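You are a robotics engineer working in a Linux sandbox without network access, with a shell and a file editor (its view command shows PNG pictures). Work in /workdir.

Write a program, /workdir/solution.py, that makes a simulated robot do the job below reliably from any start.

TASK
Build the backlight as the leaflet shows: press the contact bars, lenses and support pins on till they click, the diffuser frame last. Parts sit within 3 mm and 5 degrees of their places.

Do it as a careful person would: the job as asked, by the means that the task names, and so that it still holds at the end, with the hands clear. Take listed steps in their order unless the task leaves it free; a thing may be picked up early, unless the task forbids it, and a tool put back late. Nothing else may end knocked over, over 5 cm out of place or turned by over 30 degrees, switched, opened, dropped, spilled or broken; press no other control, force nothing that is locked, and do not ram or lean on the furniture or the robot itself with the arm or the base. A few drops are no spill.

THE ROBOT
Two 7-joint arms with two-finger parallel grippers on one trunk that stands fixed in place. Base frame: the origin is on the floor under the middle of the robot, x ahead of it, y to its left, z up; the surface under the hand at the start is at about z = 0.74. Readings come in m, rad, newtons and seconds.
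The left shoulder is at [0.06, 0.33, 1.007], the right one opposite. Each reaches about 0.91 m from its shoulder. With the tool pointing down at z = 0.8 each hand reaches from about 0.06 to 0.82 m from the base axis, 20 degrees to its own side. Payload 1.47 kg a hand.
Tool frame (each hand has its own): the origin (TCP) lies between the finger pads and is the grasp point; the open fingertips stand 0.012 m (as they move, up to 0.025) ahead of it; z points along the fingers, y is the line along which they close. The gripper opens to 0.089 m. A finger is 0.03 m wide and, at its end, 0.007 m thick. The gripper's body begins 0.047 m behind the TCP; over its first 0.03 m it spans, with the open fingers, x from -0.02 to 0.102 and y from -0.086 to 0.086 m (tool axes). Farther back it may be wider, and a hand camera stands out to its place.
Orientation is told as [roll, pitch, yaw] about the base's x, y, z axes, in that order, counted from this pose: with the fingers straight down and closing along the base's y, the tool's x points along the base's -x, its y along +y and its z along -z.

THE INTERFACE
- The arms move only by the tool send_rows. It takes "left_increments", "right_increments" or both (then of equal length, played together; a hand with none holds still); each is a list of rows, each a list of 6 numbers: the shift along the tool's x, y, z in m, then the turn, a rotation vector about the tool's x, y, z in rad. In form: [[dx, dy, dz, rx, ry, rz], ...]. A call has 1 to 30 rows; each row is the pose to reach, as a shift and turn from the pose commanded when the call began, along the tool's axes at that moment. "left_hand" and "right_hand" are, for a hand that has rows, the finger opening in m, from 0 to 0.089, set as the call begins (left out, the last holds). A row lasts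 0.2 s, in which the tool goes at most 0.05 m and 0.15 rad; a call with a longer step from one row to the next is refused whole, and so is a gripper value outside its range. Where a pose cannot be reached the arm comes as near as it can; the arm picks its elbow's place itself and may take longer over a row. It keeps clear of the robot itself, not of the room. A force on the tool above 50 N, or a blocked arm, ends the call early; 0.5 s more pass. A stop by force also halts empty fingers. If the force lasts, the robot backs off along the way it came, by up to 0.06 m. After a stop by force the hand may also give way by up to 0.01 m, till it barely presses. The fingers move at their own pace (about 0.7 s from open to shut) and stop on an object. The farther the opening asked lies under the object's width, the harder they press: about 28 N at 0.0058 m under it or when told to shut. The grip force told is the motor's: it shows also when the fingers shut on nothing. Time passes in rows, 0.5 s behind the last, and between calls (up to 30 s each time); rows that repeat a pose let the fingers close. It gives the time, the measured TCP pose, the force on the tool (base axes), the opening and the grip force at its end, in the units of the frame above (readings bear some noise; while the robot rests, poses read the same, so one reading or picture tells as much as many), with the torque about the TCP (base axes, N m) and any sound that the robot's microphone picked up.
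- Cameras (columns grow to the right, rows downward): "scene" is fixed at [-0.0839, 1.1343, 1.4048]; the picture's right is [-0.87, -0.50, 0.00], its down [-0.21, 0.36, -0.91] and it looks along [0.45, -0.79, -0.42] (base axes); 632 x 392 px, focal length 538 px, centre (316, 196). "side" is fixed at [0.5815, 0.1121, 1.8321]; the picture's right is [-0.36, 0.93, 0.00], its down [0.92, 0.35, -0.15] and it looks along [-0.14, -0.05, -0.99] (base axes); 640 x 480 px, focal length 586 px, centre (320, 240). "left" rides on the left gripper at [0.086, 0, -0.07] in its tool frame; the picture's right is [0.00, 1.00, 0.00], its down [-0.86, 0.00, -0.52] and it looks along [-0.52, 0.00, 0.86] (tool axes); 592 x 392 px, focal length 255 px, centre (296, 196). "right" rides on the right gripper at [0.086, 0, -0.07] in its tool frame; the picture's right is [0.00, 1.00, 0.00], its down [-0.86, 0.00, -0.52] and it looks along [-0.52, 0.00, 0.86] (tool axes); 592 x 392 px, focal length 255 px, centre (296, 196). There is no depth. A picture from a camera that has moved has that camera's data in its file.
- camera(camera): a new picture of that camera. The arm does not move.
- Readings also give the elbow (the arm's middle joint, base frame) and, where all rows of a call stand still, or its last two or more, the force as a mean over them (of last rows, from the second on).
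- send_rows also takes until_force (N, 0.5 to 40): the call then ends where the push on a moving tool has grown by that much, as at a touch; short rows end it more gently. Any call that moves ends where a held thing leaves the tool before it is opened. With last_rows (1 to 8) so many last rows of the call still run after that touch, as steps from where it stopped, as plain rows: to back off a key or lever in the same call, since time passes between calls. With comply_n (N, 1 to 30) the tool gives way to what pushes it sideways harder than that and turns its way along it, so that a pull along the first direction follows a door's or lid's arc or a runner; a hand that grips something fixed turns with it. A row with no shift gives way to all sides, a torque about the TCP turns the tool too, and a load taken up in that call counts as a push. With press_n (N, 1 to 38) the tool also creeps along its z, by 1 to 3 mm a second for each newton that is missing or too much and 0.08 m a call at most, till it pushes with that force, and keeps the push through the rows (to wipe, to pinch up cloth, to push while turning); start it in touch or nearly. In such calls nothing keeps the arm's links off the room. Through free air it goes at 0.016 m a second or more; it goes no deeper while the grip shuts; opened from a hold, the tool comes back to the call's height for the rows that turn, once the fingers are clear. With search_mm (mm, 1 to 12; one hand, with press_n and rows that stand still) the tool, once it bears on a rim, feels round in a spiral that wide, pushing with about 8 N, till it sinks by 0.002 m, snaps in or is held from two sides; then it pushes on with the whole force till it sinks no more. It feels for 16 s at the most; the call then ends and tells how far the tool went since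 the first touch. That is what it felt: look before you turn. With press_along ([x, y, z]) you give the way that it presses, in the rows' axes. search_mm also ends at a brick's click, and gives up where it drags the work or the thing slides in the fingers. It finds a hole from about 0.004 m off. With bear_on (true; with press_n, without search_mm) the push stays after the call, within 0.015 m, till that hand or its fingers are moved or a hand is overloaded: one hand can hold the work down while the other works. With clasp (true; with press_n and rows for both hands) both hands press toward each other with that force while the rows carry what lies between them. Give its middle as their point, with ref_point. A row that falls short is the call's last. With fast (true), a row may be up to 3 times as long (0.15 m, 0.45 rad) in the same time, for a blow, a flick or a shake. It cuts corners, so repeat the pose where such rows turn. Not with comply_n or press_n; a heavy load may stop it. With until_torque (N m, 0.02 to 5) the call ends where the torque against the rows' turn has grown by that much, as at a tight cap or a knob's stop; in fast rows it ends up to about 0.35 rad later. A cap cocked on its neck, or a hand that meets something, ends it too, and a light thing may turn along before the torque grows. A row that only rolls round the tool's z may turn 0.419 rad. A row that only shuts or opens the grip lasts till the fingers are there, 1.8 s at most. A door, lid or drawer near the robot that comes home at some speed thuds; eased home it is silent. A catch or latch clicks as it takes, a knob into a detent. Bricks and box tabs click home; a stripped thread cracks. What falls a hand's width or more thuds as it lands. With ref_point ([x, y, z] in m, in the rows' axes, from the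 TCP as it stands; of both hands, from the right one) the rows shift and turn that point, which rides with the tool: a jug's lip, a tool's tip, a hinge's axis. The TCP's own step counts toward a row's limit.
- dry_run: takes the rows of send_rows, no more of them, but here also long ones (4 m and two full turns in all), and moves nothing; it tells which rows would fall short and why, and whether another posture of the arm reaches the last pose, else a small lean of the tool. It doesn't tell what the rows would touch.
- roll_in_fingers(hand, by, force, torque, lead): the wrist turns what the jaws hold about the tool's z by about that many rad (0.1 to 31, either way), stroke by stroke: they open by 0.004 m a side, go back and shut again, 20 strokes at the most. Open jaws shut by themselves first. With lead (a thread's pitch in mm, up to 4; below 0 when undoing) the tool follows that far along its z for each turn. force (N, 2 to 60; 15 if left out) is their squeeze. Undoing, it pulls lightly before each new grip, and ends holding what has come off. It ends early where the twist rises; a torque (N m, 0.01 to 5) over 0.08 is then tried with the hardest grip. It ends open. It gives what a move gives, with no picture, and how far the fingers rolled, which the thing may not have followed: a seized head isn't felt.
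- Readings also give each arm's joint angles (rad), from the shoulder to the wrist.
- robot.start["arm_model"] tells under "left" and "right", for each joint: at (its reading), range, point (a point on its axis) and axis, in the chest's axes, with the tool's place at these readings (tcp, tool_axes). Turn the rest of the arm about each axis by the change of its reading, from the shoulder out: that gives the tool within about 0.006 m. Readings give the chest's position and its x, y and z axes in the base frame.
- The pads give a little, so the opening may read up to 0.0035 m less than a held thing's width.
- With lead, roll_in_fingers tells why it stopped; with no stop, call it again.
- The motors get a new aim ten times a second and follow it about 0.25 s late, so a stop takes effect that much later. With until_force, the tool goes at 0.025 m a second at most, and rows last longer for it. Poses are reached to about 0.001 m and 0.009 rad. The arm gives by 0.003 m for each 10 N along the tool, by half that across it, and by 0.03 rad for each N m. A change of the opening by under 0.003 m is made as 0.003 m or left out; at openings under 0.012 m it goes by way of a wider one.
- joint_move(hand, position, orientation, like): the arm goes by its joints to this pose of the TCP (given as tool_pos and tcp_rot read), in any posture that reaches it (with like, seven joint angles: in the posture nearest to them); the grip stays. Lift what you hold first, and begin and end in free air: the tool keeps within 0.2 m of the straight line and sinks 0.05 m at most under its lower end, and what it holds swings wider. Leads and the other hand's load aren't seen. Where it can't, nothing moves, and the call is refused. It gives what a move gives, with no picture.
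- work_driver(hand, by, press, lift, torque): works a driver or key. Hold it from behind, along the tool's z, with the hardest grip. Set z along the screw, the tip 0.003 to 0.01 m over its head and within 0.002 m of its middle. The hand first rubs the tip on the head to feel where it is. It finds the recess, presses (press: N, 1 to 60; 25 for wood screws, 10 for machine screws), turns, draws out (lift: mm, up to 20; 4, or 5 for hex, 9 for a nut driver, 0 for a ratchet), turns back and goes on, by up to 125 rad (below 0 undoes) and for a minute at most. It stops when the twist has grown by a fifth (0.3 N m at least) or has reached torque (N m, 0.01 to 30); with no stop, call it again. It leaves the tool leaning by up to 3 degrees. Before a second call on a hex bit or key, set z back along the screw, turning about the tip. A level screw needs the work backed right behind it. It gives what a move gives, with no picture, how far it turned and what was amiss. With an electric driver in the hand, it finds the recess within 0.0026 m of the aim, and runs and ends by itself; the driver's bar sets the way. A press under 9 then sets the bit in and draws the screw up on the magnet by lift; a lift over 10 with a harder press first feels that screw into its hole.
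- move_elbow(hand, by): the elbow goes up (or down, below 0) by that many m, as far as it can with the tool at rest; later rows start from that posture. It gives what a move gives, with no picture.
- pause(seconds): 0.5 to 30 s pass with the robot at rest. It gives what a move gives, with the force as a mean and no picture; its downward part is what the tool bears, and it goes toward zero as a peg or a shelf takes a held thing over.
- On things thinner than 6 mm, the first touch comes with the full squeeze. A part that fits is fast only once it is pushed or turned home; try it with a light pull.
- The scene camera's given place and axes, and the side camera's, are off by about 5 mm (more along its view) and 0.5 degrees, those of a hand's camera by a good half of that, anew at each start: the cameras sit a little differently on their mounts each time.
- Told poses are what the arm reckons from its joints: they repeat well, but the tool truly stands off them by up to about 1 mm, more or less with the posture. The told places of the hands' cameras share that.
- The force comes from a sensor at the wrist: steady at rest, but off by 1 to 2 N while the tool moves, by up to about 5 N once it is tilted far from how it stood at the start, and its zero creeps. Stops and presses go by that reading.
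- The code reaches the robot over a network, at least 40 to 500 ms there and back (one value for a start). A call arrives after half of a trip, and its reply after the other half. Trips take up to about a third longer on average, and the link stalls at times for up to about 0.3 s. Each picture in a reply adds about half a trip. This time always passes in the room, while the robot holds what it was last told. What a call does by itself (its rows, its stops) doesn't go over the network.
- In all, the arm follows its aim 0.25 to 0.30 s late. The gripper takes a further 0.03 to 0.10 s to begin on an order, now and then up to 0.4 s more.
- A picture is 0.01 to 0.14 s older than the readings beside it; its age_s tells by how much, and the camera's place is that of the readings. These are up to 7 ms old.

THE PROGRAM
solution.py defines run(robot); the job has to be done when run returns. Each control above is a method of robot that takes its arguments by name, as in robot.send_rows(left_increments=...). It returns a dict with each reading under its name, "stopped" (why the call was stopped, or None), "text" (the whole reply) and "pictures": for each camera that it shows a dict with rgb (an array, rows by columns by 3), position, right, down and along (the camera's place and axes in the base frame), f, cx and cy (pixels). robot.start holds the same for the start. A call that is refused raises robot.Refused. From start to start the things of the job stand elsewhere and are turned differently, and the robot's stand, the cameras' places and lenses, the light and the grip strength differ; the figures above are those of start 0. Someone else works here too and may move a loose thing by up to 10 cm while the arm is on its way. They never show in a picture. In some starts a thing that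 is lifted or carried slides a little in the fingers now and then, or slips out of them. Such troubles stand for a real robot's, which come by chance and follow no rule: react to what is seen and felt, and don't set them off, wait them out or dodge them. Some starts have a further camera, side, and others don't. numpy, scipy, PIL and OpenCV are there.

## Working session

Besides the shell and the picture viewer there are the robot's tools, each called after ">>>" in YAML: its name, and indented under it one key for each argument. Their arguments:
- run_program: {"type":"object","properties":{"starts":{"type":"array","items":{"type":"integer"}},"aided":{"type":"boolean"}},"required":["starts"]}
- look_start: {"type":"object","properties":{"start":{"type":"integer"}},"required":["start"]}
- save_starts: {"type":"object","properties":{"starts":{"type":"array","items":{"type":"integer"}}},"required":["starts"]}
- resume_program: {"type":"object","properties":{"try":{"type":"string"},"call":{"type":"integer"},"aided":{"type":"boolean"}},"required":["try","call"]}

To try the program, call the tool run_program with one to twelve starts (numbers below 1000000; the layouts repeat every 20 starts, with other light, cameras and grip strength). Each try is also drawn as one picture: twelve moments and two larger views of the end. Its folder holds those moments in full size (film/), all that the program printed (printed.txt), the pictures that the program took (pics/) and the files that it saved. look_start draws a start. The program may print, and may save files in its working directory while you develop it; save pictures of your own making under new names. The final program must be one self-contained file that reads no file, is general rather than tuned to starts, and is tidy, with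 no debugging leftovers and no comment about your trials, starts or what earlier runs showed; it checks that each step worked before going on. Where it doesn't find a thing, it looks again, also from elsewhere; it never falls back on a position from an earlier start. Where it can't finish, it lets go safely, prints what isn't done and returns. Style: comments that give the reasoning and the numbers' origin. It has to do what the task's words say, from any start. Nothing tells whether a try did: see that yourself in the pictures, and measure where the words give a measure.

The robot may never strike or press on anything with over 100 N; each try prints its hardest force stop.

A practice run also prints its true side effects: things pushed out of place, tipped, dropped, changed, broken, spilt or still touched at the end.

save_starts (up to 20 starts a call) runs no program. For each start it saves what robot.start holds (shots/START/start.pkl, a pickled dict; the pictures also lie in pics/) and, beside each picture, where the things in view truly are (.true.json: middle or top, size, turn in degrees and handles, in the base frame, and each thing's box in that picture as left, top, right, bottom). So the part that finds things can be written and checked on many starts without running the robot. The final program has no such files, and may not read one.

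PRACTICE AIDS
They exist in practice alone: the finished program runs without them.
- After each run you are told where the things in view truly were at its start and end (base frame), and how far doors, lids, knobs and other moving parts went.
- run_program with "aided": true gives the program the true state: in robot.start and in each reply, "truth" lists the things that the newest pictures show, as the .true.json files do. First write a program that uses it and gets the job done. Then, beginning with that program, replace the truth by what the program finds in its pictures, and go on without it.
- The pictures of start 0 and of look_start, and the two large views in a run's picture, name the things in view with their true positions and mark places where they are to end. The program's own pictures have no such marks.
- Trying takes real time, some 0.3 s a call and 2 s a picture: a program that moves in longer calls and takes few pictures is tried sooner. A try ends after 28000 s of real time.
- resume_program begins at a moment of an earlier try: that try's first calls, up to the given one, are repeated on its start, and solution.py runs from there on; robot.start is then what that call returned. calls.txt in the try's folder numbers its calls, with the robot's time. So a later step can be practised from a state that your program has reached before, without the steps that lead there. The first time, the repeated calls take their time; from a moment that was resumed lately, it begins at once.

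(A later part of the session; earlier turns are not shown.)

```bash
cd /workdir; cat parts/60_plans*
```

```text
# ---------------------------------------------------------------- planning

# Height over a grip from which the hand looks once more and comes straight down.
HOVER = 0.04
# Let go at up to this tilt, a part drops onto its underside: its centre of mass is well inside
# the rim, which it passes at 54 degrees for a pin and 65 for a lens.
RIGHTS_ITSELF = {PIN: np.radians(35), LENS: np.radians(55)}


def cheapest(options, *stages):
    """Best-first search. Options are pairs of a cost and a plan; each stage turns a plan into
    such pairs of an added cost and a fuller plan. Yields the finished plans, cheapest first."""
    order, heap = itertools.count(), []

    def push(base, depth, pairs):
        for cost, plan in pairs:
            if cost < np.inf:
                heapq.heappush(heap, (base + cost, next(order), depth, plan))

    push(0, 0, options)
    while heap:
        cost, _, depth, plan = heapq.heappop(heap)
        if depth == len(stages):
            yield plan
        else:
            push(cost, depth + 1, stages[depth](plan))


def extended(plan, **more):
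    return SimpleNamespace(**{**vars(plan), **more})


def crowding(obstacles, tool, opening):
    """Cost of how near the hand comes to things. The fingertips are meant to be 1 mm over the
    floor, so they are tested 3 mm higher, where only what stands beside them is nearer than 4."""
    hand = hand_boxes(opening)
    fingers = obstacles.room(shifted(tool, 3 * MM * UP), hand[:4], 4 * MM) / MM
    body = obstacles.room(tool, hand[4:], 12 * MM) / MM if fingers > 1 else 0
    return (4 - fingers) ** 2 + 0.3 * (12 - body) if body > 2.5 else np.inf


def in_view(tool, opening, points, obstacles):
    """Which points a hand camera would show with the tool at this pose."""
    camera = tool @ CAMERA
    local = carry(inverse(camera), points)
    # The picture reaches 1.16 and 0.77 to the sides of the camera's axis; its rim doesn't count.
    shown = (np.abs(local[:, :2]) < local[:, 2:] * [1.05, 0.68]).all(1)
    for cover in (Boxes([(tool, hand_boxes(opening, grow=3)[:8])]), obstacles):
        if shown.any():
            shown[shown] = ~cover.hide(camera[:3, 3], points[shown])
    return shown


class Planner:
    """Chooses where to look from, how to grip a part and where to let it go."""

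    def __init__(self, scene, arms):
        self.scene, self.arms = scene, arms

    def obstacles(self, but=None):
        return Boxes(self.scene.solids(but) + [(self.scene.pan.frame, ROOM)])

    def effort(self, arm, tool):
        """Cost of getting there: a second or so for each unit."""
        change = 2 * (distance(arm.aim, arm.rest) < 0.01)
        return arm.strain(tool) + change + 2 * distance(arm.aim, tool) + 0.3 * abs(arm.wind(tool) - arm.wind(arm.aim))

    def yaws(self, count):
        return heading(self.scene.pan.frame[:3, 0]) + np.arange(count) * 2 * np.pi / count

    # Where to look from

    def vantages(self, arms, target, reach, earlier=(), but=None, side=None):
        """Poses that show `target` from about `reach` away, if possible along a line 40 degrees
        off those of the earlier views, and so that faces with the normal +-`side` show."""
        obstacles = self.obstacles(but)
        probes = target + np.vstack([spokes(6) * 0.011 + 4 * MM * UP])

        def options():
            for arm, yaw, lean, far in itertools.product(arms, self.yaws(16), (0, 0.28, 0.55), (1, 1.25, 1.6)):
                camera = pose(axes=attitude(yaw, lean)) @ CAMERA
                tool = pose(target - far * reach * camera[:3, 2] - camera[:3, 3], attitude(yaw, lean))
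                tool = arm.pulled_in(tool, 0.615)
                line = target - carry(tool, CAMERA[:3, 3])
                alike = sum(max(0, 0.7 - angle_between(line, target - view.eye)) for view in earlier)
                flat = max(0, angle_between(line, -UP) - 0.6)
                edge_on = 0 if side is None else max(0, 0.45 - abs(unit(line) @ side))
                cost = (self.effort(arm, tool) + 6 * (np.linalg.norm(line) / reach - 1) + 2 * lean
                        + 12 * (alike + flat + 2 * edge_on))
                yield cost, SimpleNamespace(arm=arm, tool=tool)

        def clear(plan):
            if obstacles.room(plan.tool, hand_boxes(WIDE_OPEN), 0.02) >= 0.02:
                shown = in_view(plan.tool, WIDE_OPEN, probes, obstacles).mean()
                yield (10 * (1 - shown) if shown >= 0.5 else np.inf), plan

        return cheapest(options(), clear)

    def lookouts(self, spots, worth, earlier):
        """Poses that show the most worth of the given spots from near enough."""
        obstacles = self.obstacles()
        cover = Boxes(self.scene.fixed())
        places = grid(np.arange(-260, 221, 60), np.arange(-450, 481, 70), [0])

        def options():
            for x, y, _ in places:
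                eye = self.scene.at(x, y, 235)
                near = np.linalg.norm(spots - eye, axis=1) < SIGHT
                if worth[near].sum() < 1 or any(np.linalg.norm(eye - other) < 0.03 for other in earlier):
                    continue
                for arm, yaw in itertools.product(self.arms, self.yaws(8)):
                    tool = pose(eye - attitude(yaw) @ CAMERA[:3, 3], attitude(yaw))
                    # The gain is first taken to be all that is near, and corrected when it matters.
                    yield (self.effort(arm, tool) - 8 * np.log(worth[near].sum()),
                           SimpleNamespace(arm=arm, tool=tool, near=near))

        def gain(plan):
            if obstacles.room(plan.tool, hand_boxes(WIDE_OPEN), 0.02) >= 0.02:
                shown = worth[plan.near][in_view(plan.tool, WIDE_OPEN, spots[plan.near], cover)].sum()
                yield (8 * np.log(worth[plan.near].sum() / shown) if shown >= 1 else np.inf), plan

        return cheapest(options(), gain)

    # How to grip

    def holds(self, part):
        """Ways to have a part between the pads: the heading of the closing line, the part's width
        along it, the line along which the pads bear, how low the fingertips come, and whether
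        the hold is firm enough to do more than move the part aside."""
        shape = part.shape

        def hold(cost, across, width, line, tips, firm=True):
            low = max(part.bottom + tips, self.scene.floor(line[:1])[0] + (0 if shape is STRIP else MM))
            return SimpleNamespace(cost=cost, across=across, width=width, line=line, low=low, firm=firm)

        line = carry(part.frame, np.outer(np.linspace(*shape.wall, 15), UP))
        if not shape.round:
            across, width, tips = np.cross(part.frame[:3, 1], UP), shape.width, shape.tips
            if part.tilt > UPRIGHT:
                # A bar that is to be rolled over is taken by its top 6.5 mm.
                height = 2 * (part.middle[2] - part.bottom)
                line = part.middle + np.outer(np.linspace(-0.5, 0.5, 15) * height, UP)
                width, tips = np.ptp(carry(part.frame, shape.corners) @ across), height - 6.5 * MM
            # The frame is taken by the bezel of a long side. A bar is pressed home by its middle.
            for x, y in itertools.product((70.2, -70.2) if shape is FRAME else (0,), (0, 24, -24)):
                place = line + part.frame[:3, :3] @ [x, y, 0] * MM
                yield hold(abs(y) / 4, heading(across), width, place, tips, firm=shape is not BAR or y == 0)
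        elif abs(part.axis[2]) > np.cos(UPRIGHT):
            for yaw in self.yaws(24)[:12]:
                yield hold(0, yaw, shape.width, line, shape.tips)
        else:
            yield hold(0, heading(part.axis) + np.pi / 2, shape.width, line, shape.tips)
            # By a wall it has to be taken as it comes, at two points that friction can hold.
            corners = carry(part.frame, shape.corners)
            for yaw in self.yaws(24)[:12]:
                closing = turn(yaw * UP)[:, 0]
                reach = corners @ closing
                a, b = corners[reach < reach.min() + 0.3 * MM].mean(0), corners[reach > reach.max() - 0.3 * MM].mean(0)
                askew = angle_between(b - a, closing)
                if askew < 0.55:
                    yield hold(4 + 6 * askew, yaw, np.ptp(reach), np.array([a, b]), 0, firm=False)

    def grips(self, part):
        """Grips with the part up to 13.5 mm off the middle of the pads, to get by a wall or to
        tip it over the fingers' edge, and with a lean, which reaches farther. A long part that
        rests tilted is planned for as if it lay level, and the grips are tilted with it."""
        shape = part.shape
        tilt = pivot(part.middle, np.zeros(3) if shape.round else swing(UP, part.upper))
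        offsets = (0, 4, -4, 7.5, -7.5, 11, -11, 13.5, -13.5) if shape.round else (0,)
        for way in self.holds(Thing(shape, inverse(tilt) @ part.frame)):
            middle, tip = way.line.mean(0), fingertip(way.width)
            for side, offset, lean in itertools.product(SIDES, offsets, (0, 6, -6, 12, -12, 20, -20)):
                axes = attitude(way.across + side * np.pi / 2, np.radians(lean))
                # The lower corner of the fingertips comes to the height `low`.
                depth = tip + (middle[2] - way.low - axes[2, 0] * offset * MM - abs(axes[2, 0]) * 15 * MM) / axes[2, 2]
                tool = pose(middle - axes @ [offset * MM, 0, depth], axes)
                # The pads end 1.7 mm before the fingertips; their sides' last 2.5 mm don't count.
                x, _, z = carry(inverse(tool), way.line).T / MM
                inside = np.minimum(12.5 - np.abs(x), tip / MM - 1.7 - z)
                bearing = (1.2 + inside.min() if len(inside) == 2 else
                           np.mean(inside > 0) * np.linalg.norm(way.line[-1] - way.line[0]) / MM)
                if bearing < 1.2 and (shape is not STRIP or lean):
                    continue
                style = way.cost + abs(lean) / 5 + 0.12 * abs(offset) + 3 * max(0, 2.5 - bearing)
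                tool = tilt @ tool
                # The fingers come straight down, or as nearly so as keeps the part between them.
                down = unit(tool[2, 1] * tool[:3, 1] - UP)
                for arm in self.arms:
                    yield (style + arm.strain(tool) + arm.strain(shifted(tool, -HOVER * down)) / 10
                           + (distance(arm.aim, arm.rest) < 0.01),
                           SimpleNamespace(arm=arm, part=part, grip=tool, down=down, width=way.width, firm=way.firm,
                                           hold=inverse(tool) @ part.frame, lean=np.radians(lean),
                                           style=(arm.name, way.cost, offset, lean)))

    # Where to let go

    def free_spots(self, obstacles):
        """Four places on the board with room round them, near the rails if possible: both
        arms reach there."""
        spots = grid([-160, -125], np.arange(-300, 301, 30), [0])
        room = obstacles.gaps(np.array([self.scene.at(x, y, 8) for x, y, _ in spots]))
        crowded = [sum(np.linalg.norm((thing.middle - self.scene.at(x, y))[:2]) < 0.05 for thing in self.scene.loose)
                   for x, y, _ in spots]
        near_rail = np.abs(np.abs(spots[:, 1]) - RAIL_Y) < 35
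        order = np.argsort(np.abs(spots[:, 1]) + 1000 * (np.array(crowded) + near_rail + (room < 7 * MM)))
        return [self.scene.at(*spots[k]) for k in order[:4]]

    @staticmethod
    def over(plan, axes, spot):
        """The pose with these axes at which the held part touches the floor at `spot`."""
        part = Thing(plan.part.shape, pose(axes=axes) @ plan.hold)
        return pose(spot - np.r_[part.middle[:2], part.bottom], axes)

    def seatings(self, plan, seat):
        for yaw in self.yaws(24 if seat.shape.round else 2) - self.yaws(1):
            target = self.scene.placed(seat).frame @ pose(axes=turn(yaw * UP))
            yield 0, target @ inverse(plan.hold)

    def standings(self, plan, spots):
        """The hand leans till the part is so near upright that it drops onto its underside.
        It can lean 60 degrees with the camera up, and 30 with it down."""
        for lean in np.radians([-30, -15, 0, 15, 30, 45, 60]):
            tilt = angle_between(attitude(0, lean) @ plan.hold[:3, 2], UP)
            if tilt < RIGHTS_ITSELF[plan.part.shape]:
                for spot, yaw in itertools.product(spots, self.yaws(12)):
                    yield 4 * tilt + abs(lean), self.over(plan, attitude(yaw, lean), spot)

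    def proppings(self, plan):
        """A lens on its back can't be turned far enough in one grip. It is turned by 65 degrees
        and leant against a rail, dome first, its middle 6 mm from it; a push then tips it over."""
        for rail, side, x in itertools.product(SIDES, SIDES, (-155, -130)):
            axes = attitude(self.yaws(1)[0] + side * np.pi / 2, np.radians(65))
            yield (rail == side), self.over(plan, axes, self.scene.at(x, rail * RAIL_Y + side * (3 + 6)))

    def rollings(self, plan, spots):
        """A bar tips from its side onto its underside when rolled by 35 degrees, and from its back
        onto its side at 55. It is let go beyond that, as low as the hand's lower side allows."""
        hand = np.vstack([corners_of(one) for one in hand_boxes(plan.width + 7 * MM)])
        angle = np.radians(63 if plan.part.upper @ plan.part.axis < -0.5 else 47)
        for spot, yaw, side in itertools.product(spots, self.yaws(8), SIDES):
            level = attitude(yaw, plan.lean)
            axes = turn(side * angle * level @ plan.hold[:3, 1]) @ level
            if axes[2] @ plan.hold[:3, 2] > level[2] @ plan.hold[:3, 2]:
                tool = self.over(plan, axes, spot)
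                yield 0, shifted(tool, max(0, spot[2] + 3 * MM - carry(tool, hand)[:, 2].min()) * UP)

    def relays(self, plan, spots):
        """The part is put down as it lies, where either arm can take it in any way. One that
        lies on its side is turned so that the next grip finds the wrist well off its stops."""
        for spot, yaw in itertools.product(spots, self.yaws(12)):
            tool = self.over(plan, attitude(yaw, plan.lean), spot)
            axis, cost = tool[:3, :3] @ plan.hold[:3, 2], 0
            if plan.part.shape.round and abs(axis[2]) < np.cos(UPRIGHT):
                cost = abs(plan.arm.wind(pose(tool[:3, 3], attitude(heading(-axis)))) - 2.5)
            yield cost, tool

    def releases(self, seat, obstacles):
        """The stages of the search that give a grip its release."""
        spots = self.free_spots(obstacles)

        def purposes(plan):
            part = plan.part
            upright = part.tilt < UPRIGHT if part.shape.round else part.upper @ part.axis > 0.5
            if upright and plan.firm:
                yield 0, extended(plan, purpose="seat", poses=self.seatings(plan, seat))
            elif part.shape.round and plan.firm:
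                yield 0, extended(plan, purpose="stand", poses=self.standings(plan, spots))
                if part.shape is LENS and part.tilt > np.pi - UPRIGHT:
                    yield 0, extended(plan, purpose="prop", poses=self.proppings(plan))
            elif part.shape is BAR and not upright:
                yield 0, extended(plan, purpose="roll", poses=self.rollings(plan, spots))
            if part.shape not in (STRIP, FRAME):
                yield 14, extended(plan, purpose="relay", poses=self.relays(plan, spots))

        def poses(plan):
            for cost, tool in plan.poses:
                cost += plan.arm.strain(tool) + 0.1 * abs(plan.arm.wind(tool) - plan.arm.wind(plan.grip))
                yield cost, extended(plan, release=tool)

        def room(plan):
            cost = crowding(obstacles, plan.release, plan.width + 6 * MM)
            if plan.purpose in ("relay", "roll") and cost < np.inf:
                lifted = shifted(plan.release @ plan.hold, 6 * MM * UP)
                cost += 0 if obstacles.room(lifted, plan.part.shape.boxes, 5 * MM) >= 5 * MM else np.inf
            yield cost, plan

        return purposes, poses, room

    def transfers(self, part, seat):
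        """Plans that take the part to its seat, or a step nearer to it; the best first."""
        obstacles, tried = self.obstacles(but=part), {}

        def room(plan):
            above = shifted(plan.grip, -HOVER * plan.down)
            hidden = not in_view(above, WIDE_OPEN, part.middle[None] + 5 * MM * UP, obstacles)[0]
            for slack, cost in ((9 * MM, 0), (5 * MM, 3)):
                cost += crowding(obstacles, plan.grip, plan.width + slack) + 2 * (hidden and part.shape.round)
                yield cost, extended(plan, opening=plan.width + slack)

        def fresh(plan):
            # Grips that differ only in yaw have the same releases, so a few of them will do.
            tried[plan.style] = tried.get(plan.style, 0) + 1
            yield (0 if tried[plan.style] <= 4 else np.inf), plan

        return cheapest(self.grips(part), room, fresh, *self.releases(seat, obstacles))
```

```bash
cd /workdir; sed -n 1,260p parts/70_job*
```

```text
# ---------------------------------------------------------------- the job

# Height over its seat at which a held part is measured; the posts are 13 mm high.
SEAT_HOVER = 0.02
# Height over its seat at which a part that is off its place rests on a post, LED, stud or rim.
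PERCH = {STRIP: 9.5 * MM, BAR: 7.5 * MM, LENS: 2.5 * MM, PIN: 5.5 * MM, FRAME: 7 * MM}
# A strip or the frame finds its posts or rim from about 1.3 mm off. If it doesn't, it is tried
# this far (mm, in the pan's frame) from where the picture puts it.
NUDGES = [(0, 0), (0, 0)] + [(step * x, step * y) for step in (1.6, 3.2) for x, y in
                             ((0, 1), (0, -1), (1, 0), (-1, 0), (1, 1), (-1, -1), (1, -1), (-1, 1))][:12]


class Job:
    def __init__(self, robot):
        readings = dict(robot.start)
        self.arms = [Arm(robot, readings, name) for name in ("right", "left")]
        self.scene = Scene()
        self.planner = Planner(self.scene, self.arms)
        self.lookouts = deque(maxlen=15)  # where the camera last stood in the search
        self.clicked = []  # the seats whose part was heard to click
        self.done = []  # the seats whose part is known to be home
        self.pan_lost = False  # whether the pan has to be looked for again

    # Getting about

    def fly(self, arm, goal, opening, postures=None):
        """Takes the empty hand to a pose, while the other one waits out of the way. False if
        it can't get there."""
        obstacles = self.planner.obstacles()
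        for posture in postures or arm.postures(goal, obstacles):
            way = arm.flight(goal, posture, obstacles, self.scene.pan.frame[2, 3])
            if way is None:
                continue
            up, across, down = way
            for other in self.arms:
                if other is not arm and goal is not arm.rest:
                    self.park(other)
            if up:
                arm.follow(up)
            if arm.swing_to(*across):
                arm.follow(down, opening)
                return True
        return False

    def park(self, arm):
        if distance(arm.aim, arm.rest) > 0.01 and not self.fly(arm, arm.rest, WIDE_OPEN):
            arm.rise(0.1)
            self.fly(arm, arm.rest, WIDE_OPEN)

    def bring(self, arm, goal):
        """Takes the held part to a pose."""
        rows = arm.route(arm.aim, goal, self.planner.obstacles(), arm.width, arm.held)
        if rows is None:
            raise Setback("there is no free way")
        arm.follow(rows)

    def visit(self, plans, opening=WIDE_OPEN):
        """Goes to the first of the planned viewpoints that its arm reaches; gives that arm."""
        for plan in itertools.islice(plans, 25):
            if self.fly(plan.arm, plan.tool, opening):
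                return plan.arm
        return None

    # Looking

    def get_ready(self):
        """Finds the pan and the leaflet and calibrates both hand cameras."""
        scene = self.scene
        for arm in self.arms[::-1]:
            arm.swing_to(arm.rest, next(arm.postures(arm.rest)))
        first, overview = self.survey()
        scene.find_leaflet([overview])
        views = self.calibrate(first)
        overview.camera = overview.tool @ first.mount
        scene.find_leaflet(views + [overview])
        for arm in self.arms:
            if arm is not first:
                views += self.calibrate(arm)
        scene.begin_search()
        for view in views:
            scene.take_in(view)

    def survey(self):
        """Looks for the pan from 0.38 m over the table, where a picture takes in the whole bench."""
        for y, arm in itertools.product((0.1, 0.25), self.arms):
            goal = pose((0.34, arm.side * y, 1.06), attitude(arm.side * 0.4))
            if arm.swing_to(goal, next(arm.postures(goal))):
                arm.follow([goal, goal])
                view = arm.look()
                centre_on_fingers([view])
                if self.scene.find_pan(view):
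                    return arm, view
                arm.swing_to(arm.rest, next(arm.postures(arm.rest)))
        raise GiveUp("the pan isn't to be seen")

    def calibrate(self, arm):
        """Views from all round tell the camera's error from the pan's place."""
        scene, views = self.scene, []
        while len(views) < 4 and self.visit(self.planner.vantages([arm], scene.at(-60, 0, 25), 0.22, views)):
            views.append(arm.look())
        centre_on_fingers(views)
        settle(scene.pan, views, 0.01, freedom(3, 3, 3, yaw=1), heights=np.arange(-10, 11, 2) * MM)
        for view in views:
            scene.find_long(view, STRIP)
        targets = [scene.pan] + [thing for thing in scene.loose if thing.shape is STRIP]
        fit([(thing, freedom(3, 3, 3, yaw=1)) for thing in targets], views, [scene.pan.solid],
            mount_freedom=freedom(2, 2, 2, 0.4, 0.4, 0.4), reaches=(5, 4, 3, 2, 2))
        if len(views) < 2 or support(scene.pan, views) < FOUND:
            raise GiveUp(f"the {arm.name} camera can't be calibrated")
        arm.mount = inverse(views[0].tool) @ views[0].camera
        return views

    def look_over(self, around=None):
        """Looks at the most promising part of the bench that hasn't been seen yet."""
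        spots, worth = self.scene.unseen(around)
        arm = self.visit(self.planner.lookouts(spots, worth, self.lookouts))
        if arm:
            view = arm.look()
            self.lookouts.append(view.eye)
            self.scene.take_in(view)
        return arm is not None

    def views_of(self, thing, side=None):
        """Close pictures of a thing from two sides, each taken when it is asked for."""
        reach, views = 0.15 if thing.shape.round else 0.28 if thing.shape is FRAME else 0.19, []
        target = thing.middle + (0 if thing.shape.round else 8 * MM) * UP
        for _ in range(2):
            arm = self.visit(self.planner.vantages(self.arms, target, reach, views, thing, side))
            if arm:
                views.append(arm.look())
                yield views[-1]

    def inspect(self, thing):
        """Looks closely at a thing that was sighted. Gives what is really there, or None."""
        scene = self.scene
        # The copper tells which way a bar on its side is turned.
        tumbled = thing.shape is BAR and (scene.astray or thing.fresh)
        views = list(self.views_of(thing, np.cross(thing.frame[:3, 1], UP) if tumbled else None))
        scene.forget(thing)
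        found = scene.confirm(thing, views) if views else None
        for view in views:
            scene.take_in(view)
        if found is None and thing.score > FOUND + 0.1:
            scene.doubt(thing.middle)
        return found

    def find(self, shape):
        """A loose part of this shape, freshly inspected."""
        scene = self.scene
        # Strips come in front of the pan, lenses and pins to its right, the rest to its left.
        usual = scene.at(-140, 0) if shape is STRIP else scene.at(0, -250) if shape.round else scene.at(-60, 280)
        for _ in range(3):
            hunches = 0
            for _ in range(50):
                sighted = scene.candidates(shape)
                if not sighted:
                    if self.look_over(usual):
                        continue
                    sighted, hunches = scene.leads(shape), hunches + 1
                    if not sighted or hunches > 10:
                        break
                part = self.inspect(sighted[0])
                if part and part.shape is shape:
                    return part
            scene.begin_search()
            scene.astray = True
        return None

    # Handling

    def choose(self, part, seat):
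        """The best plan for a part whose whole way the joints can go. The hand is then over it."""
        obstacles, refusals = self.planner.obstacles(but=part), Counter()
        plans = (plan for plan in self.planner.transfers(part, seat) if refusals[plan.arm] < 8)
        for plan in itertools.islice(plans, 600):
            arm, above = plan.arm, shifted(plan.grip, -HOVER * plan.down)
            postures = list(arm.postures(above, obstacles))
            onward = postures and arm.route(above, shifted(plan.release, SEAT_HOVER * UP), obstacles, plan.width,
                                            Thing(part.shape, plan.hold))
            if not onward:
                continue
            rows = [plan.grip, above] + onward + [plan.release]
            postures = [angles for angles in postures if arm.linkage.trace(angles, rows, obstacles) is not None]
            if postures:
                if self.fly(arm, above, plan.opening, postures) and arm.reaches([plan.grip] * 3 + rows + [plan.release]):
                    return plan
                refusals[arm] += 1
        return None

    def pick(self, plan):
        arm, part, scene = plan.arm, plan.part, self.scene
        # It may have been moved while the arm was on its way.
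        if not scene.refit(part, arm.look()):
            scene.forget(part)
            scene.doubt(part.middle)
            raise Setback(f"the {part.shape.name} is no longer where it was")
        grip = part.frame @ inverse(plan.hold)
        grip[2, 3] = plan.grip[2, 3]
        arm.align(shifted(grip, -0.025 * plan.down))
        # Heights from the arm's joints are off by up to 1.5 mm, so a floor that is near is felt for.
        edges = np.array(SIDES) * (plan.opening / 2 + np.array([[0], [7 * MM]]))
        tips = carry(grip, grid(np.linspace(-15, 15, 7) * MM, edges.ravel(), [fingertip(plan.opening)]))
        spare = (tips[:, 2] - Boxes(scene.solids(but=None if part.shape is FRAME else part)).tops(tips)).min()
        feel = spare < 2.6 * MM
        touched = arm.lower(0.025 + spare * feel, 3 * MM * feel, down=plan.down)
        error = arm.tool[2, 3] - (grip[2, 3] - spare * feel) if touched else 0
        if error > 2.8 * MM:
            arm.rise(HOVER)
            part.seen = False
            raise Setback(f"the fingers met something {error / MM:.0f} mm too soon")
        if feel and (spare > 0.3 * MM or not touched):
            arm.move(shifted(arm.aim, (spare + (0 if touched else 3 * MM)) * UP))
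        arm.grip(0)
        scene.forget(part)
        if not plan.width - (2.5 if plan.firm else 4) * MM < arm.opening < plan.width + 1.5 * MM:
            closed = arm.opening
            arm.grip(plan.opening)
            arm.rise(HOVER)
            scene.remember(Thing(part.shape, part.frame))
            raise Setback(f"the fingers closed to {closed / MM:.1f} mm on the {part.shape.name}")
        # Closing has centred the part between the pads and squared it to them.
        moved = inverse(arm.tool) @ shifted(grip, error * feel * UP) @ plan.hold
        arm.held = Thing(part.shape, shifted(plan.hold, (moved[:3, 3] - plan.hold[:3, 3]) * [1, 0, 1]))
        arm.width, arm.origin = arm.opening, arm.aim
        arm.rise(HOVER)

    def check_hold(self, arm):
        if arm.opening < arm.width - 3 * MM:
            raise Setback(f"the {arm.held.shape.name} has slipped out")

    def let_go(self, arm):
        """Opens and backs out along the fingers."""
        part = arm.load
        arm.grip(arm.width + 7 * MM)
        arm.held = None
        arm.move(shifted(arm.aim, 0.012 * UP - 0.022 * arm.aim[:3, 2]), step=0.012)
        return part

    def set_down(self, plan):
        """Puts the held part on the board: to stand it up, turn it over or take it anew."""
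        arm = plan.arm
        self.bring(arm, shifted(plan.release, SEAT_HOVER * UP))
        self.check_hold(arm)
        arm.align(shifted(plan.release @ plan.hold @ inverse(arm.held.frame), 0.012 * UP), arm.held.middle)
        arm.lower(0.012, 0 if plan.purpose == "roll" else 5 * MM, force=2)
        part = self.let_go(arm)
        if plan.purpose == "prop":
            part.frame = shifted(part.frame, self.tip_over(arm, part))
        part.fresh = True
        self.scene.remember(part)

    def tip_over(self, arm, lens):
        """The shut fingers pass over the rail and push the top of the leaning lens, 17 mm high,
        on over its rim. Gives how far that moves it."""
        toward = unit(lens.axis * [1, 1, 0])
        axes = attitude(heading(-toward))
        start = np.r_[lens.middle[:2], lens.bottom + 13.5 * MM + fingertip(0)] + 0.032 * toward
        if self.fly(arm, pose(start + 0.03 * UP, axes), 0):
```

```bash
cd /workdir; sed -n 260,500p parts/70_job*; cat dev/tail.py dev/drop.py dev/d1.py dev/build.sh
```

```text
        if self.fly(arm, pose(start + 0.03 * UP, axes), 0):
            arm.move(pose(start, axes), step=0.012)
            arm.move(pose(start - 0.029 * toward + 2 * MM * UP, axes), step=0.012)
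            arm.rise(HOVER)
        return -0.016 * toward

    def aim_at(self, arm, seat):
        """The tool pose that seats the held part, from one picture of both it and the pan. The
        frame hides the pan, which is why that was measured before the frame was picked up."""
        view, part = arm.look(), arm.load
        if part.shape is not FRAME and not self.scene.track_pan(view, [part.solid]):
            self.pan_lost = True
            raise Setback("the pan isn't where it was")
        if self.scene.fit_held(part, view) > 0.35:
            arm.held.frame = inverse(arm.tool) @ part.frame
        part, target = arm.load, self.scene.placed(seat)
        level = turn(swing(part.axis, target.axis))
        if not part.shape.round:
            spin = heading(target.frame[:3, 1]) - heading(level @ part.frame[:3, 1])
            level = turn(((spin + np.pi / 2) % np.pi - np.pi / 2) * UP) @ level
        return pose(target.frame[:3, 3], level @ part.frame[:3, :3]) @ inverse(arm.held.frame)

    def touch_seat(self, arm, seat, nudge=(0, 0)):
        """Lowers the held part onto its seat till it is felt; gives how high it then is over it."""
        self.check_hold(arm)
        goal = shifted(self.aim_at(arm, seat), self.scene.at(*nudge) - self.scene.at(0, 0))
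        perch = PERCH[seat.shape]
        arm.align(shifted(goal, (perch + 6 * MM) * UP), arm.held.frame[:3, 3])
        arm.lower(6 * MM, perch + 4 * MM)
        self.check_hold(arm)
        height = arm.tool[2, 3] - goal[2, 3]
        if height > perch + 4 * MM:
            self.scene.astray = True
            raise Setback(f"something lies on the {seat.shape.name}'s seat")
        return height

    def lay_on(self, arm, seat):
        """Puts a strip on its posts, or the frame over the pan's rim."""
        for nudge in NUDGES:
            height = self.touch_seat(arm, seat, nudge)
            if height < 3.5 * MM:
                return
            arm.move(shifted(arm.aim, (SEAT_HOVER - height) * UP), step=0.01)
        raise Setback(f"the {seat.shape.name} doesn't go on")

    def press_on(self, arm, seat):
        """Presses a bar, lens or pin till it clicks. They take about 20 N; at 28 N they begin
        to slide in the fingers."""
        for _ in range(3):
            free, height = arm.force, self.touch_seat(arm, seat)
            perched = height > PERCH[seat.shape] - 1.5 * MM and seat.shape is not LENS
            if (not perched and arm.press(21)) or arm.press(12, search=4) or arm.press(28):
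                return
            # No click was heard: a light pull tells whether it holds all the same.
            arm.move(shifted(arm.aim, 6 * MM * UP), step=MM)
            if free[2] - arm.force[2] > 2.5:
                arm.move(shifted(arm.aim, -4 * MM * UP), step=MM)
                return
            arm.rise(SEAT_HOVER - 6 * MM)
        raise Setback(f"the {seat.shape.name} doesn't go home")

    def take_bearings(self, frame, seat):
        """Measures the pan from where the hand will hold the frame, so that the errors of arm
        and camera are the same for both."""
        for plan in itertools.islice(self.planner.transfers(frame, seat), 4):
            if self.fly(plan.arm, plan.arm.raised(plan.release, plan.release[2, 3] + 0.06), WIDE_OPEN):
                if self.scene.track_pan(plan.arm.look()):
                    return

    def press_frame(self, seat):
        """The frame clicks only under a push that all its catches share, so the shut fingers
        press on the middle of the diffuser."""
        scene, spot = self.scene, self.scene.placed(seat).frame[:3, 3] + (DIFFUSER_TOP * MM + fingertip(0)) * UP
        plans = [SimpleNamespace(arm=arm, tool=pose(spot + 0.025 * UP, attitude(yaw)))
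                 for arm, yaw in itertools.product(self.arms, self.planner.yaws(12))]
        arm = self.visit(cheapest((self.planner.effort(plan.arm, plan.tool), plan) for plan in plans), opening=0)
        if arm is None:
            raise Setback("no hand reaches the diffuser's middle")
        arm.clicked = False
        arm.lower(0.017, 0.012)
        if arm.press(25) or arm.press(34):
            self.clicked.append(seat)
        arm.rise(HOVER)

    def fill(self, seat):
        """One round of work on a seat: a part is put on it, or made ready for that."""
        scene = self.scene
        part = self.find(seat.shape)
        if part is None:
            raise GiveUp(f"no {seat.shape.name} is to be found")
        if part.shape is FRAME:
            self.take_bearings(part, seat)
        plan = self.choose(part, seat)
        if plan is None:
            part.trouble += 1
            # What seems to be in the way may have been sighted wrongly.
            for other in list(scene.loose):
                near = Boxes([other.solid]).gaps(np.array([part.middle, scene.placed(seat).middle])).min() < 0.07
                if near and not other.seen:
                    self.inspect(other)
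            raise Setback(f"no grip fits the {part.shape.name} where it lies")
        self.pick(plan)
        if plan.purpose != "seat":
            self.set_down(plan)
            return
        arm = plan.arm
        self.bring(arm, shifted(plan.release, SEAT_HOVER * UP))
        arm.clicked = False
        if seat.shape in (STRIP, FRAME):
            self.lay_on(arm, seat)
        else:
            self.press_on(arm, seat)
        scene.seated.append(seat)
        self.clicked += [seat] * arm.clicked
        self.let_go(arm)
        arm.rise(0.03)

    def check_seat(self, seat):
        """A part is home if it has clicked or, the frame apart, if it shows at its place. One that
        isn't home counts as loose again."""
        scene = self.scene
        if seat.shape is FRAME and seat not in self.clicked:
            self.press_frame(seat)
        if seat.shape is FRAME:
            home = seat in self.clicked
        else:
            home = seat in self.clicked or any(scene.shows_seated(seat, view) for view in self.views_of(scene.placed(seat)))
        if not home:
            scene.seated.remove(seat)
            scene.astray = True
            scene.remember(scene.placed(seat))
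            raise Setback(f"the {seat.shape.name} isn't home")
        self.done.append(seat)
        scene.astray = False

    def put_back(self, arm):
        """Sets the held part down where it came from, or failing that, right where it is."""
        try:
            arm.rise(0.02)
            self.bring(arm, shifted(arm.origin, SEAT_HOVER * UP))
        except Setback as setback:
            print(f"Setback: {setback}.")
        arm.lower(0.012, arm.load.bottom - self.scene.floor(arm.load.middle[None])[0], force=2)
        self.scene.remember(self.let_go(arm))

    def retrieve(self, shape, way):
        """Looks for a part that has fallen near these places: it mustn't stay in the pan unnoticed."""
        scene, known = self.scene, list(self.scene.loose)
        scene.astray, scene.hunches = True, []
        for place in way:
            scene.doubt(place)

        def near(things):
            return [thing for thing in things
                    if thing not in known and np.linalg.norm((way - thing.middle)[:, :2], axis=1).min() < 0.15]

        for turn_number in range(14):
            things = near(scene.candidates(shape)) or near(scene.leads(shape))
            # A strong hunch is worth a close look at once, a weak one when the rest has been seen.
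            unsure = not things or things[0].score < FOUND + 0.1
            if unsure and (turn_number < 2 or (scene.worth > 1).sum() > 30) and self.look_over(way.mean(0)):
                continue
            part = self.inspect(things[0]) if things else None
            if part and part.shape is shape:
                part.fresh = True
            if not things or (part and part.shape is shape):
                return

    def recover(self):
        """After a setback: a part that is still held is put back, and one that is lost is
        looked for. The arm stops late, so that may lie anywhere along the way it came."""
        for arm in self.arms:
            if arm.held and arm.opening < arm.width - 3 * MM:
                shape, way = arm.held.shape, np.linspace(carry(arm.origin, arm.held.middle), arm.load.middle, 5)
                arm.held = None
                arm.rise(0.03)
                self.retrieve(shape, way)
            elif arm.held:
                self.put_back(arm)
        if self.pan_lost:
            for arm in self.arms:
                self.park(arm)
            self.survey()
            self.pan_lost, self.scene.loose = False, []
            self.scene.begin_search()

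    def work_on(self, seat):
        self.recover()
        if seat not in self.scene.seated:
            self.fill(seat)
        if seat in self.scene.seated:
            self.check_seat(seat)

    def build(self):
        """Works through the leaflet. A part that has to be turned over takes three rounds, and
        setbacks take more."""
        self.get_ready()
        for seat in SEATS:
            for _ in range(12):
                try:
                    self.work_on(seat)
                except Setback as setback:
                    print(f"Setback: {setback}.")
                if seat in self.done:
                    break
            else:
                raise GiveUp(f"the {seat.shape.name} can't be fitted")

    def finish(self):
        """Sets down what is still held, takes the hands away and tells how things stand."""
        for arm in self.arms if self.scene.pan else ():
            try:
                if arm.held:
                    self.put_back(arm)
                self.park(arm)
            except Setback as setback:
                print(f"Setback: {setback}.")
        missing = Counter(seat.shape.name for seat in SEATS if seat not in self.done)
        print("Not fitted: " + ", ".join(f"{count} x {name}" for name, count in missing.items()) + "."
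              if missing else "The backlight is built.")


class GiveUp(Exception):
    """The job can't be finished."""


def run(robot):
    job = Job(robot)
    try:
        job.build()
    except (GiveUp, Setback) as reason:
        print(f"Stopping: {reason}.")
    finally:
        job.finish()


# ================= dev tail
import pickle as _pk, time as _time, traceback as _tb, json as _json
_run = run
_T = {'truth': None, 'pic': 0, 'call': 0, 't': 0}
def _r(a, k=1): return np.round(np.asarray(a) * 1000, k).tolist()
def _desc(T): return f"{T.shape.name.split()[-1]} {_r(T.middle)} t{np.degrees(T.tilt):.0f} h{np.degrees(heading(T.axis if T.shape.round and 0.1<T.tilt<3 else T.frame[:3,0])):.1f}"
def _true(T):
    if not _T['truth']: return ''
    key = {STRIP: 'strip', BAR: 'bar', LENS: 'lens', PIN: 'pin', FRAME: 'frame', PAN: 'pan'}[T.shape]
    ts = [t for t in _T['truth'] if t['name'].endswith(('lens', 'pin') if T.shape.round else key)]
    if not ts: return ' TRUE none'
    c = carry(T.frame, {STRIP: 2, BAR: 5.5, LENS: 4.5, PIN: 8.75, FRAME: 11, PAN: 14}[T.shape] * MM * UP)
    t = min(ts, key=lambda t: np.linalg.norm(t['centre'] - c))
    return f" TRUE {t['name'].split()[-1]} err{_r(c - t['centre'])} t{t['tilt']} y{t['yaw']}"
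import builtins as _b
_L = []; _SAID = []
def _log(*a): _L.append(f"[{_T['call']} p{_T['pic']} {_T['t']:.0f}s] " + ' '.join(map(str, a)))
def print(*a):
    _log(*a)
    if a[0] != 'shows': _b.print(_L[-1][:110] if 'Traceback' not in _L[-1] else _L[-1][-500:])
class _Rec:
    def __init__(s, robot):
        s.r, s.start, s.Refused, s.log = robot, robot.start, robot.Refused, []
        s.keep('start', {}, robot.start)
    def keep(s, name, args, rep):
        d = {k: v for k, v in rep.items() if k != 'pictures' and (k != 'truth' or name in ('camera', 'start'))}
        d['text'] = '\n'.join(t for t in d['text'].split('\n') if not t.startswith(('left_', 'right_', 'chest', 'truth')))
        d['pictures'] = {c: dict(p, rgb=_T['pic']) for c, p in rep.get('pictures', {}).items() if name == 'camera'}
        s.log.append((name, args, d))
    def __getattr__(s, name):
        def call(**args):
            try: rep = getattr(s.r, name)(**args)
            except s.Refused as e:
                s.log.append((name, args, str(e))); _log('REFUSED', name, e); raise
            s.keep(name, args, rep); _T['call'] += 1; _T['t'] = rep.get('t', _T['t'])
            if name == 'camera': _T['pic'] += 1; _T['truth'] = rep.get('truth')
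            x = ' | '.join(t for t in rep['text'].split('\n') if t and not t.startswith(('t:', 'left_', 'right_', 'chest', 'left joints', 'right joints', 'truth', 'head pan')))
            if name != 'camera' and x and 'every row is in reach' not in x:
                h = 'left' if 'left_increments' in args or args.get('hand') == 'left' else 'right'
                if 'until_force' in args and rep['stopped'] and '|' not in x: x = 'touch'
                _log('   ', name, {k: v for k, v in args.items() if k in ('press_n', 'search_mm')} or '', x[:130 if name == 'dry_run' else 230], _r(rep.get(h + '_tool_pos', 0)), rep.get(h + '_force'))
            return rep
        return call
def _wrap(cls, name, after=None, before=None):
    f = getattr(cls, name)
    def g(*a, **k):
        if before: before(*a, **k)
        t0 = _time.process_time(); r = f(*a, **k); _T[name] = _T.get(name, 0) + _time.process_time() - t0
        if after: after(r, *a, **k)
        return r
    setattr(cls, name, g)
def _tw(F, k=1): return np.round(np.r_[F[:3, 3] * 1000, np.degrees(Rotation.from_matrix(F[:3, :3]).as_rotvec())], k).tolist()
def _yl(F): return f"{_r(F[:3,3],0)} yaw{np.degrees(heading(F[:3,1]))-90:.0f} lean{np.degrees(np.arcsin(F[2,0])):.0f}"
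_wrap(Job, 'calibrate', lambda r, j, arm, *a: _log('calib', arm.name, _tw(inverse(CAMERA) @ arm.mount, 2), 'pan', _tw(j.scene.pan.frame), _true(j.scene.pan)))
_wrap(Job, 'get_ready', lambda r, j: _log('leaflet', _tw(inverse(j.scene.pan.frame) @ j.scene.leaflet.frame), j.scene.leaflet.shape is LEAFLET))
_wrap(Scene, 'confirm', lambda r, s, t, v: _log('confirm', _desc(t), '->', r and f'{_desc(r)} s{r.score:.2f}', _true(r or t)))
_wrap(Scene, 'refit', lambda r, s, p, v: _log('  refit', r, _desc(p), _true(p)))
_wrap(Scene, 'fit_held', lambda r, s, p, v: _log('  held', f's{r:.2f}', _tw(inverse(v.tool) @ p.frame), _true(p), 'pan', _tw(s.pan.frame)))
_wrap(Scene, 'take_in')
_wrap(Scene, 'shows_seated', lambda r, *a: _log('  shows', r))
_wrap(Job, 'look_over', lambda r, j, *a: _log('look_over', r, ' '.join(f"{t.shape.name.split()[-1]}{_r(t.middle[:2],0)}".replace('.0','').replace(' ','') for t in j.scene.loose if t not in _SAID and not _SAID.append(t))))
_wrap(Job, 'choose', lambda p, j, part, seat: _log('  plan', p and f"{p.arm.name} {p.purpose} {np.round(p.style[1:], 1).tolist()} open{p.opening*1000:.0f} grip {_yl(p.grip)} release {_yl(p.release)}"))
_wrap(Job, 'pick', lambda r, j, p: _log('  picked', _tw(p.arm.held.frame), 'w', p.arm.opening))
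_wrap(Arm, 'lower', None, lambda a, *x, **k: a.held and _log('  lower from', _tw(a.load.frame)[:3]))
_wrap(Job, 'check_seat', lambda r, j, seat: _log('SEATED', _desc(j.scene.placed(seat)), _true(j.scene.placed(seat))))
def run(robot):
    rec = _Rec(robot)
    try: _run(rec)
    except Exception: print(_tb.format_exc())
    finally:
        _log('cpu', {k: round(v) for k, v in _T.items() if isinstance(v, float)}, round(_time.process_time()))
        if type(robot).__name__ != 'Replay': open('rec.pkl', 'wb').write(__import__('zlib').compress(_pk.dumps(rec.log))); open('log.txt', 'w').write('\n'.join(_L) + '\n')

# dev: fault injection. The fingers are opened at a random row of a carry, so that recovery can be practised.
_DROPS = {}
_rng = np.random.default_rng(int(_time.time() * 1000) % 100000)
_bring = Job.bring
def _drop_bring(job, arm, goal):
    key = arm.held.shape
    to_seat = job.scene.in_pan(carry(goal, arm.held.middle))
    if _DROPS.get(key, 0) > 0 and to_seat:
        _DROPS[key] -= 1
        rows = arm.route(arm.aim, goal, job.planner.obstacles(), arm.width, arm.held)
        d = [np.linalg.norm((r[:3, 3] - goal[:3, 3])[:2]) for r in rows]
        far = min(d[0], 0.16 if key is not FRAME else 0.3)
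        want = _rng.uniform(0, far)
        k = int(np.argmin(np.abs(np.array(d) - want)))
        at = shifted(rows[k], np.r_[(want - d[k]) * unit((rows[0] - goal)[:2, 3]), 0])
        arm.follow(rows[:k] + [at])
        print('DROP', _desc(arm.load), 'rel', _r(carry(inverse(job.scene.pan.frame), arm.load.middle), 0))
        arm.send([arm.aim] * 4, arm.width + 0.012); arm.send([arm.aim] * 4, 0)
        raise Setback('dropped on purpose')
    return _bring(job, arm, goal)
Job.bring = _drop_bring
_fill = Job.work_on
def _work(job, seat):
    for _ in range(30):
        n = sum(_DROPS.values())
        try: return _fill(job, seat)
        except Setback as s:
            if sum(_DROPS.values()) == n: raise
Job.work_on = _work
_DROPS.update({STRIP: 5, BAR: 5})
SEATS_ALL = list(SEATS)
def _run(robot):
    job = Job(robot); job.get_ready()
    try:
        for seat in SEATS[:4]:
            _DROPS[seat.shape] = 3
            for _ in range(6):
                try: job.work_on(seat)
                except Setback as s: print('Setback', s)
                if seat in job.done: break
            else: raise GiveUp('rounds')
    except GiveUp as s: print('GiveUp', s)
    job.finish()
#!/bin/bash
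cd /workdir; cat parts/*.py > solution.py
[ "$1" = final ] || cat dev/tail.py $2 >> solution.py
python -c "import ast;ast.parse(open('solution.py').read())" && wc -l solution.py
```

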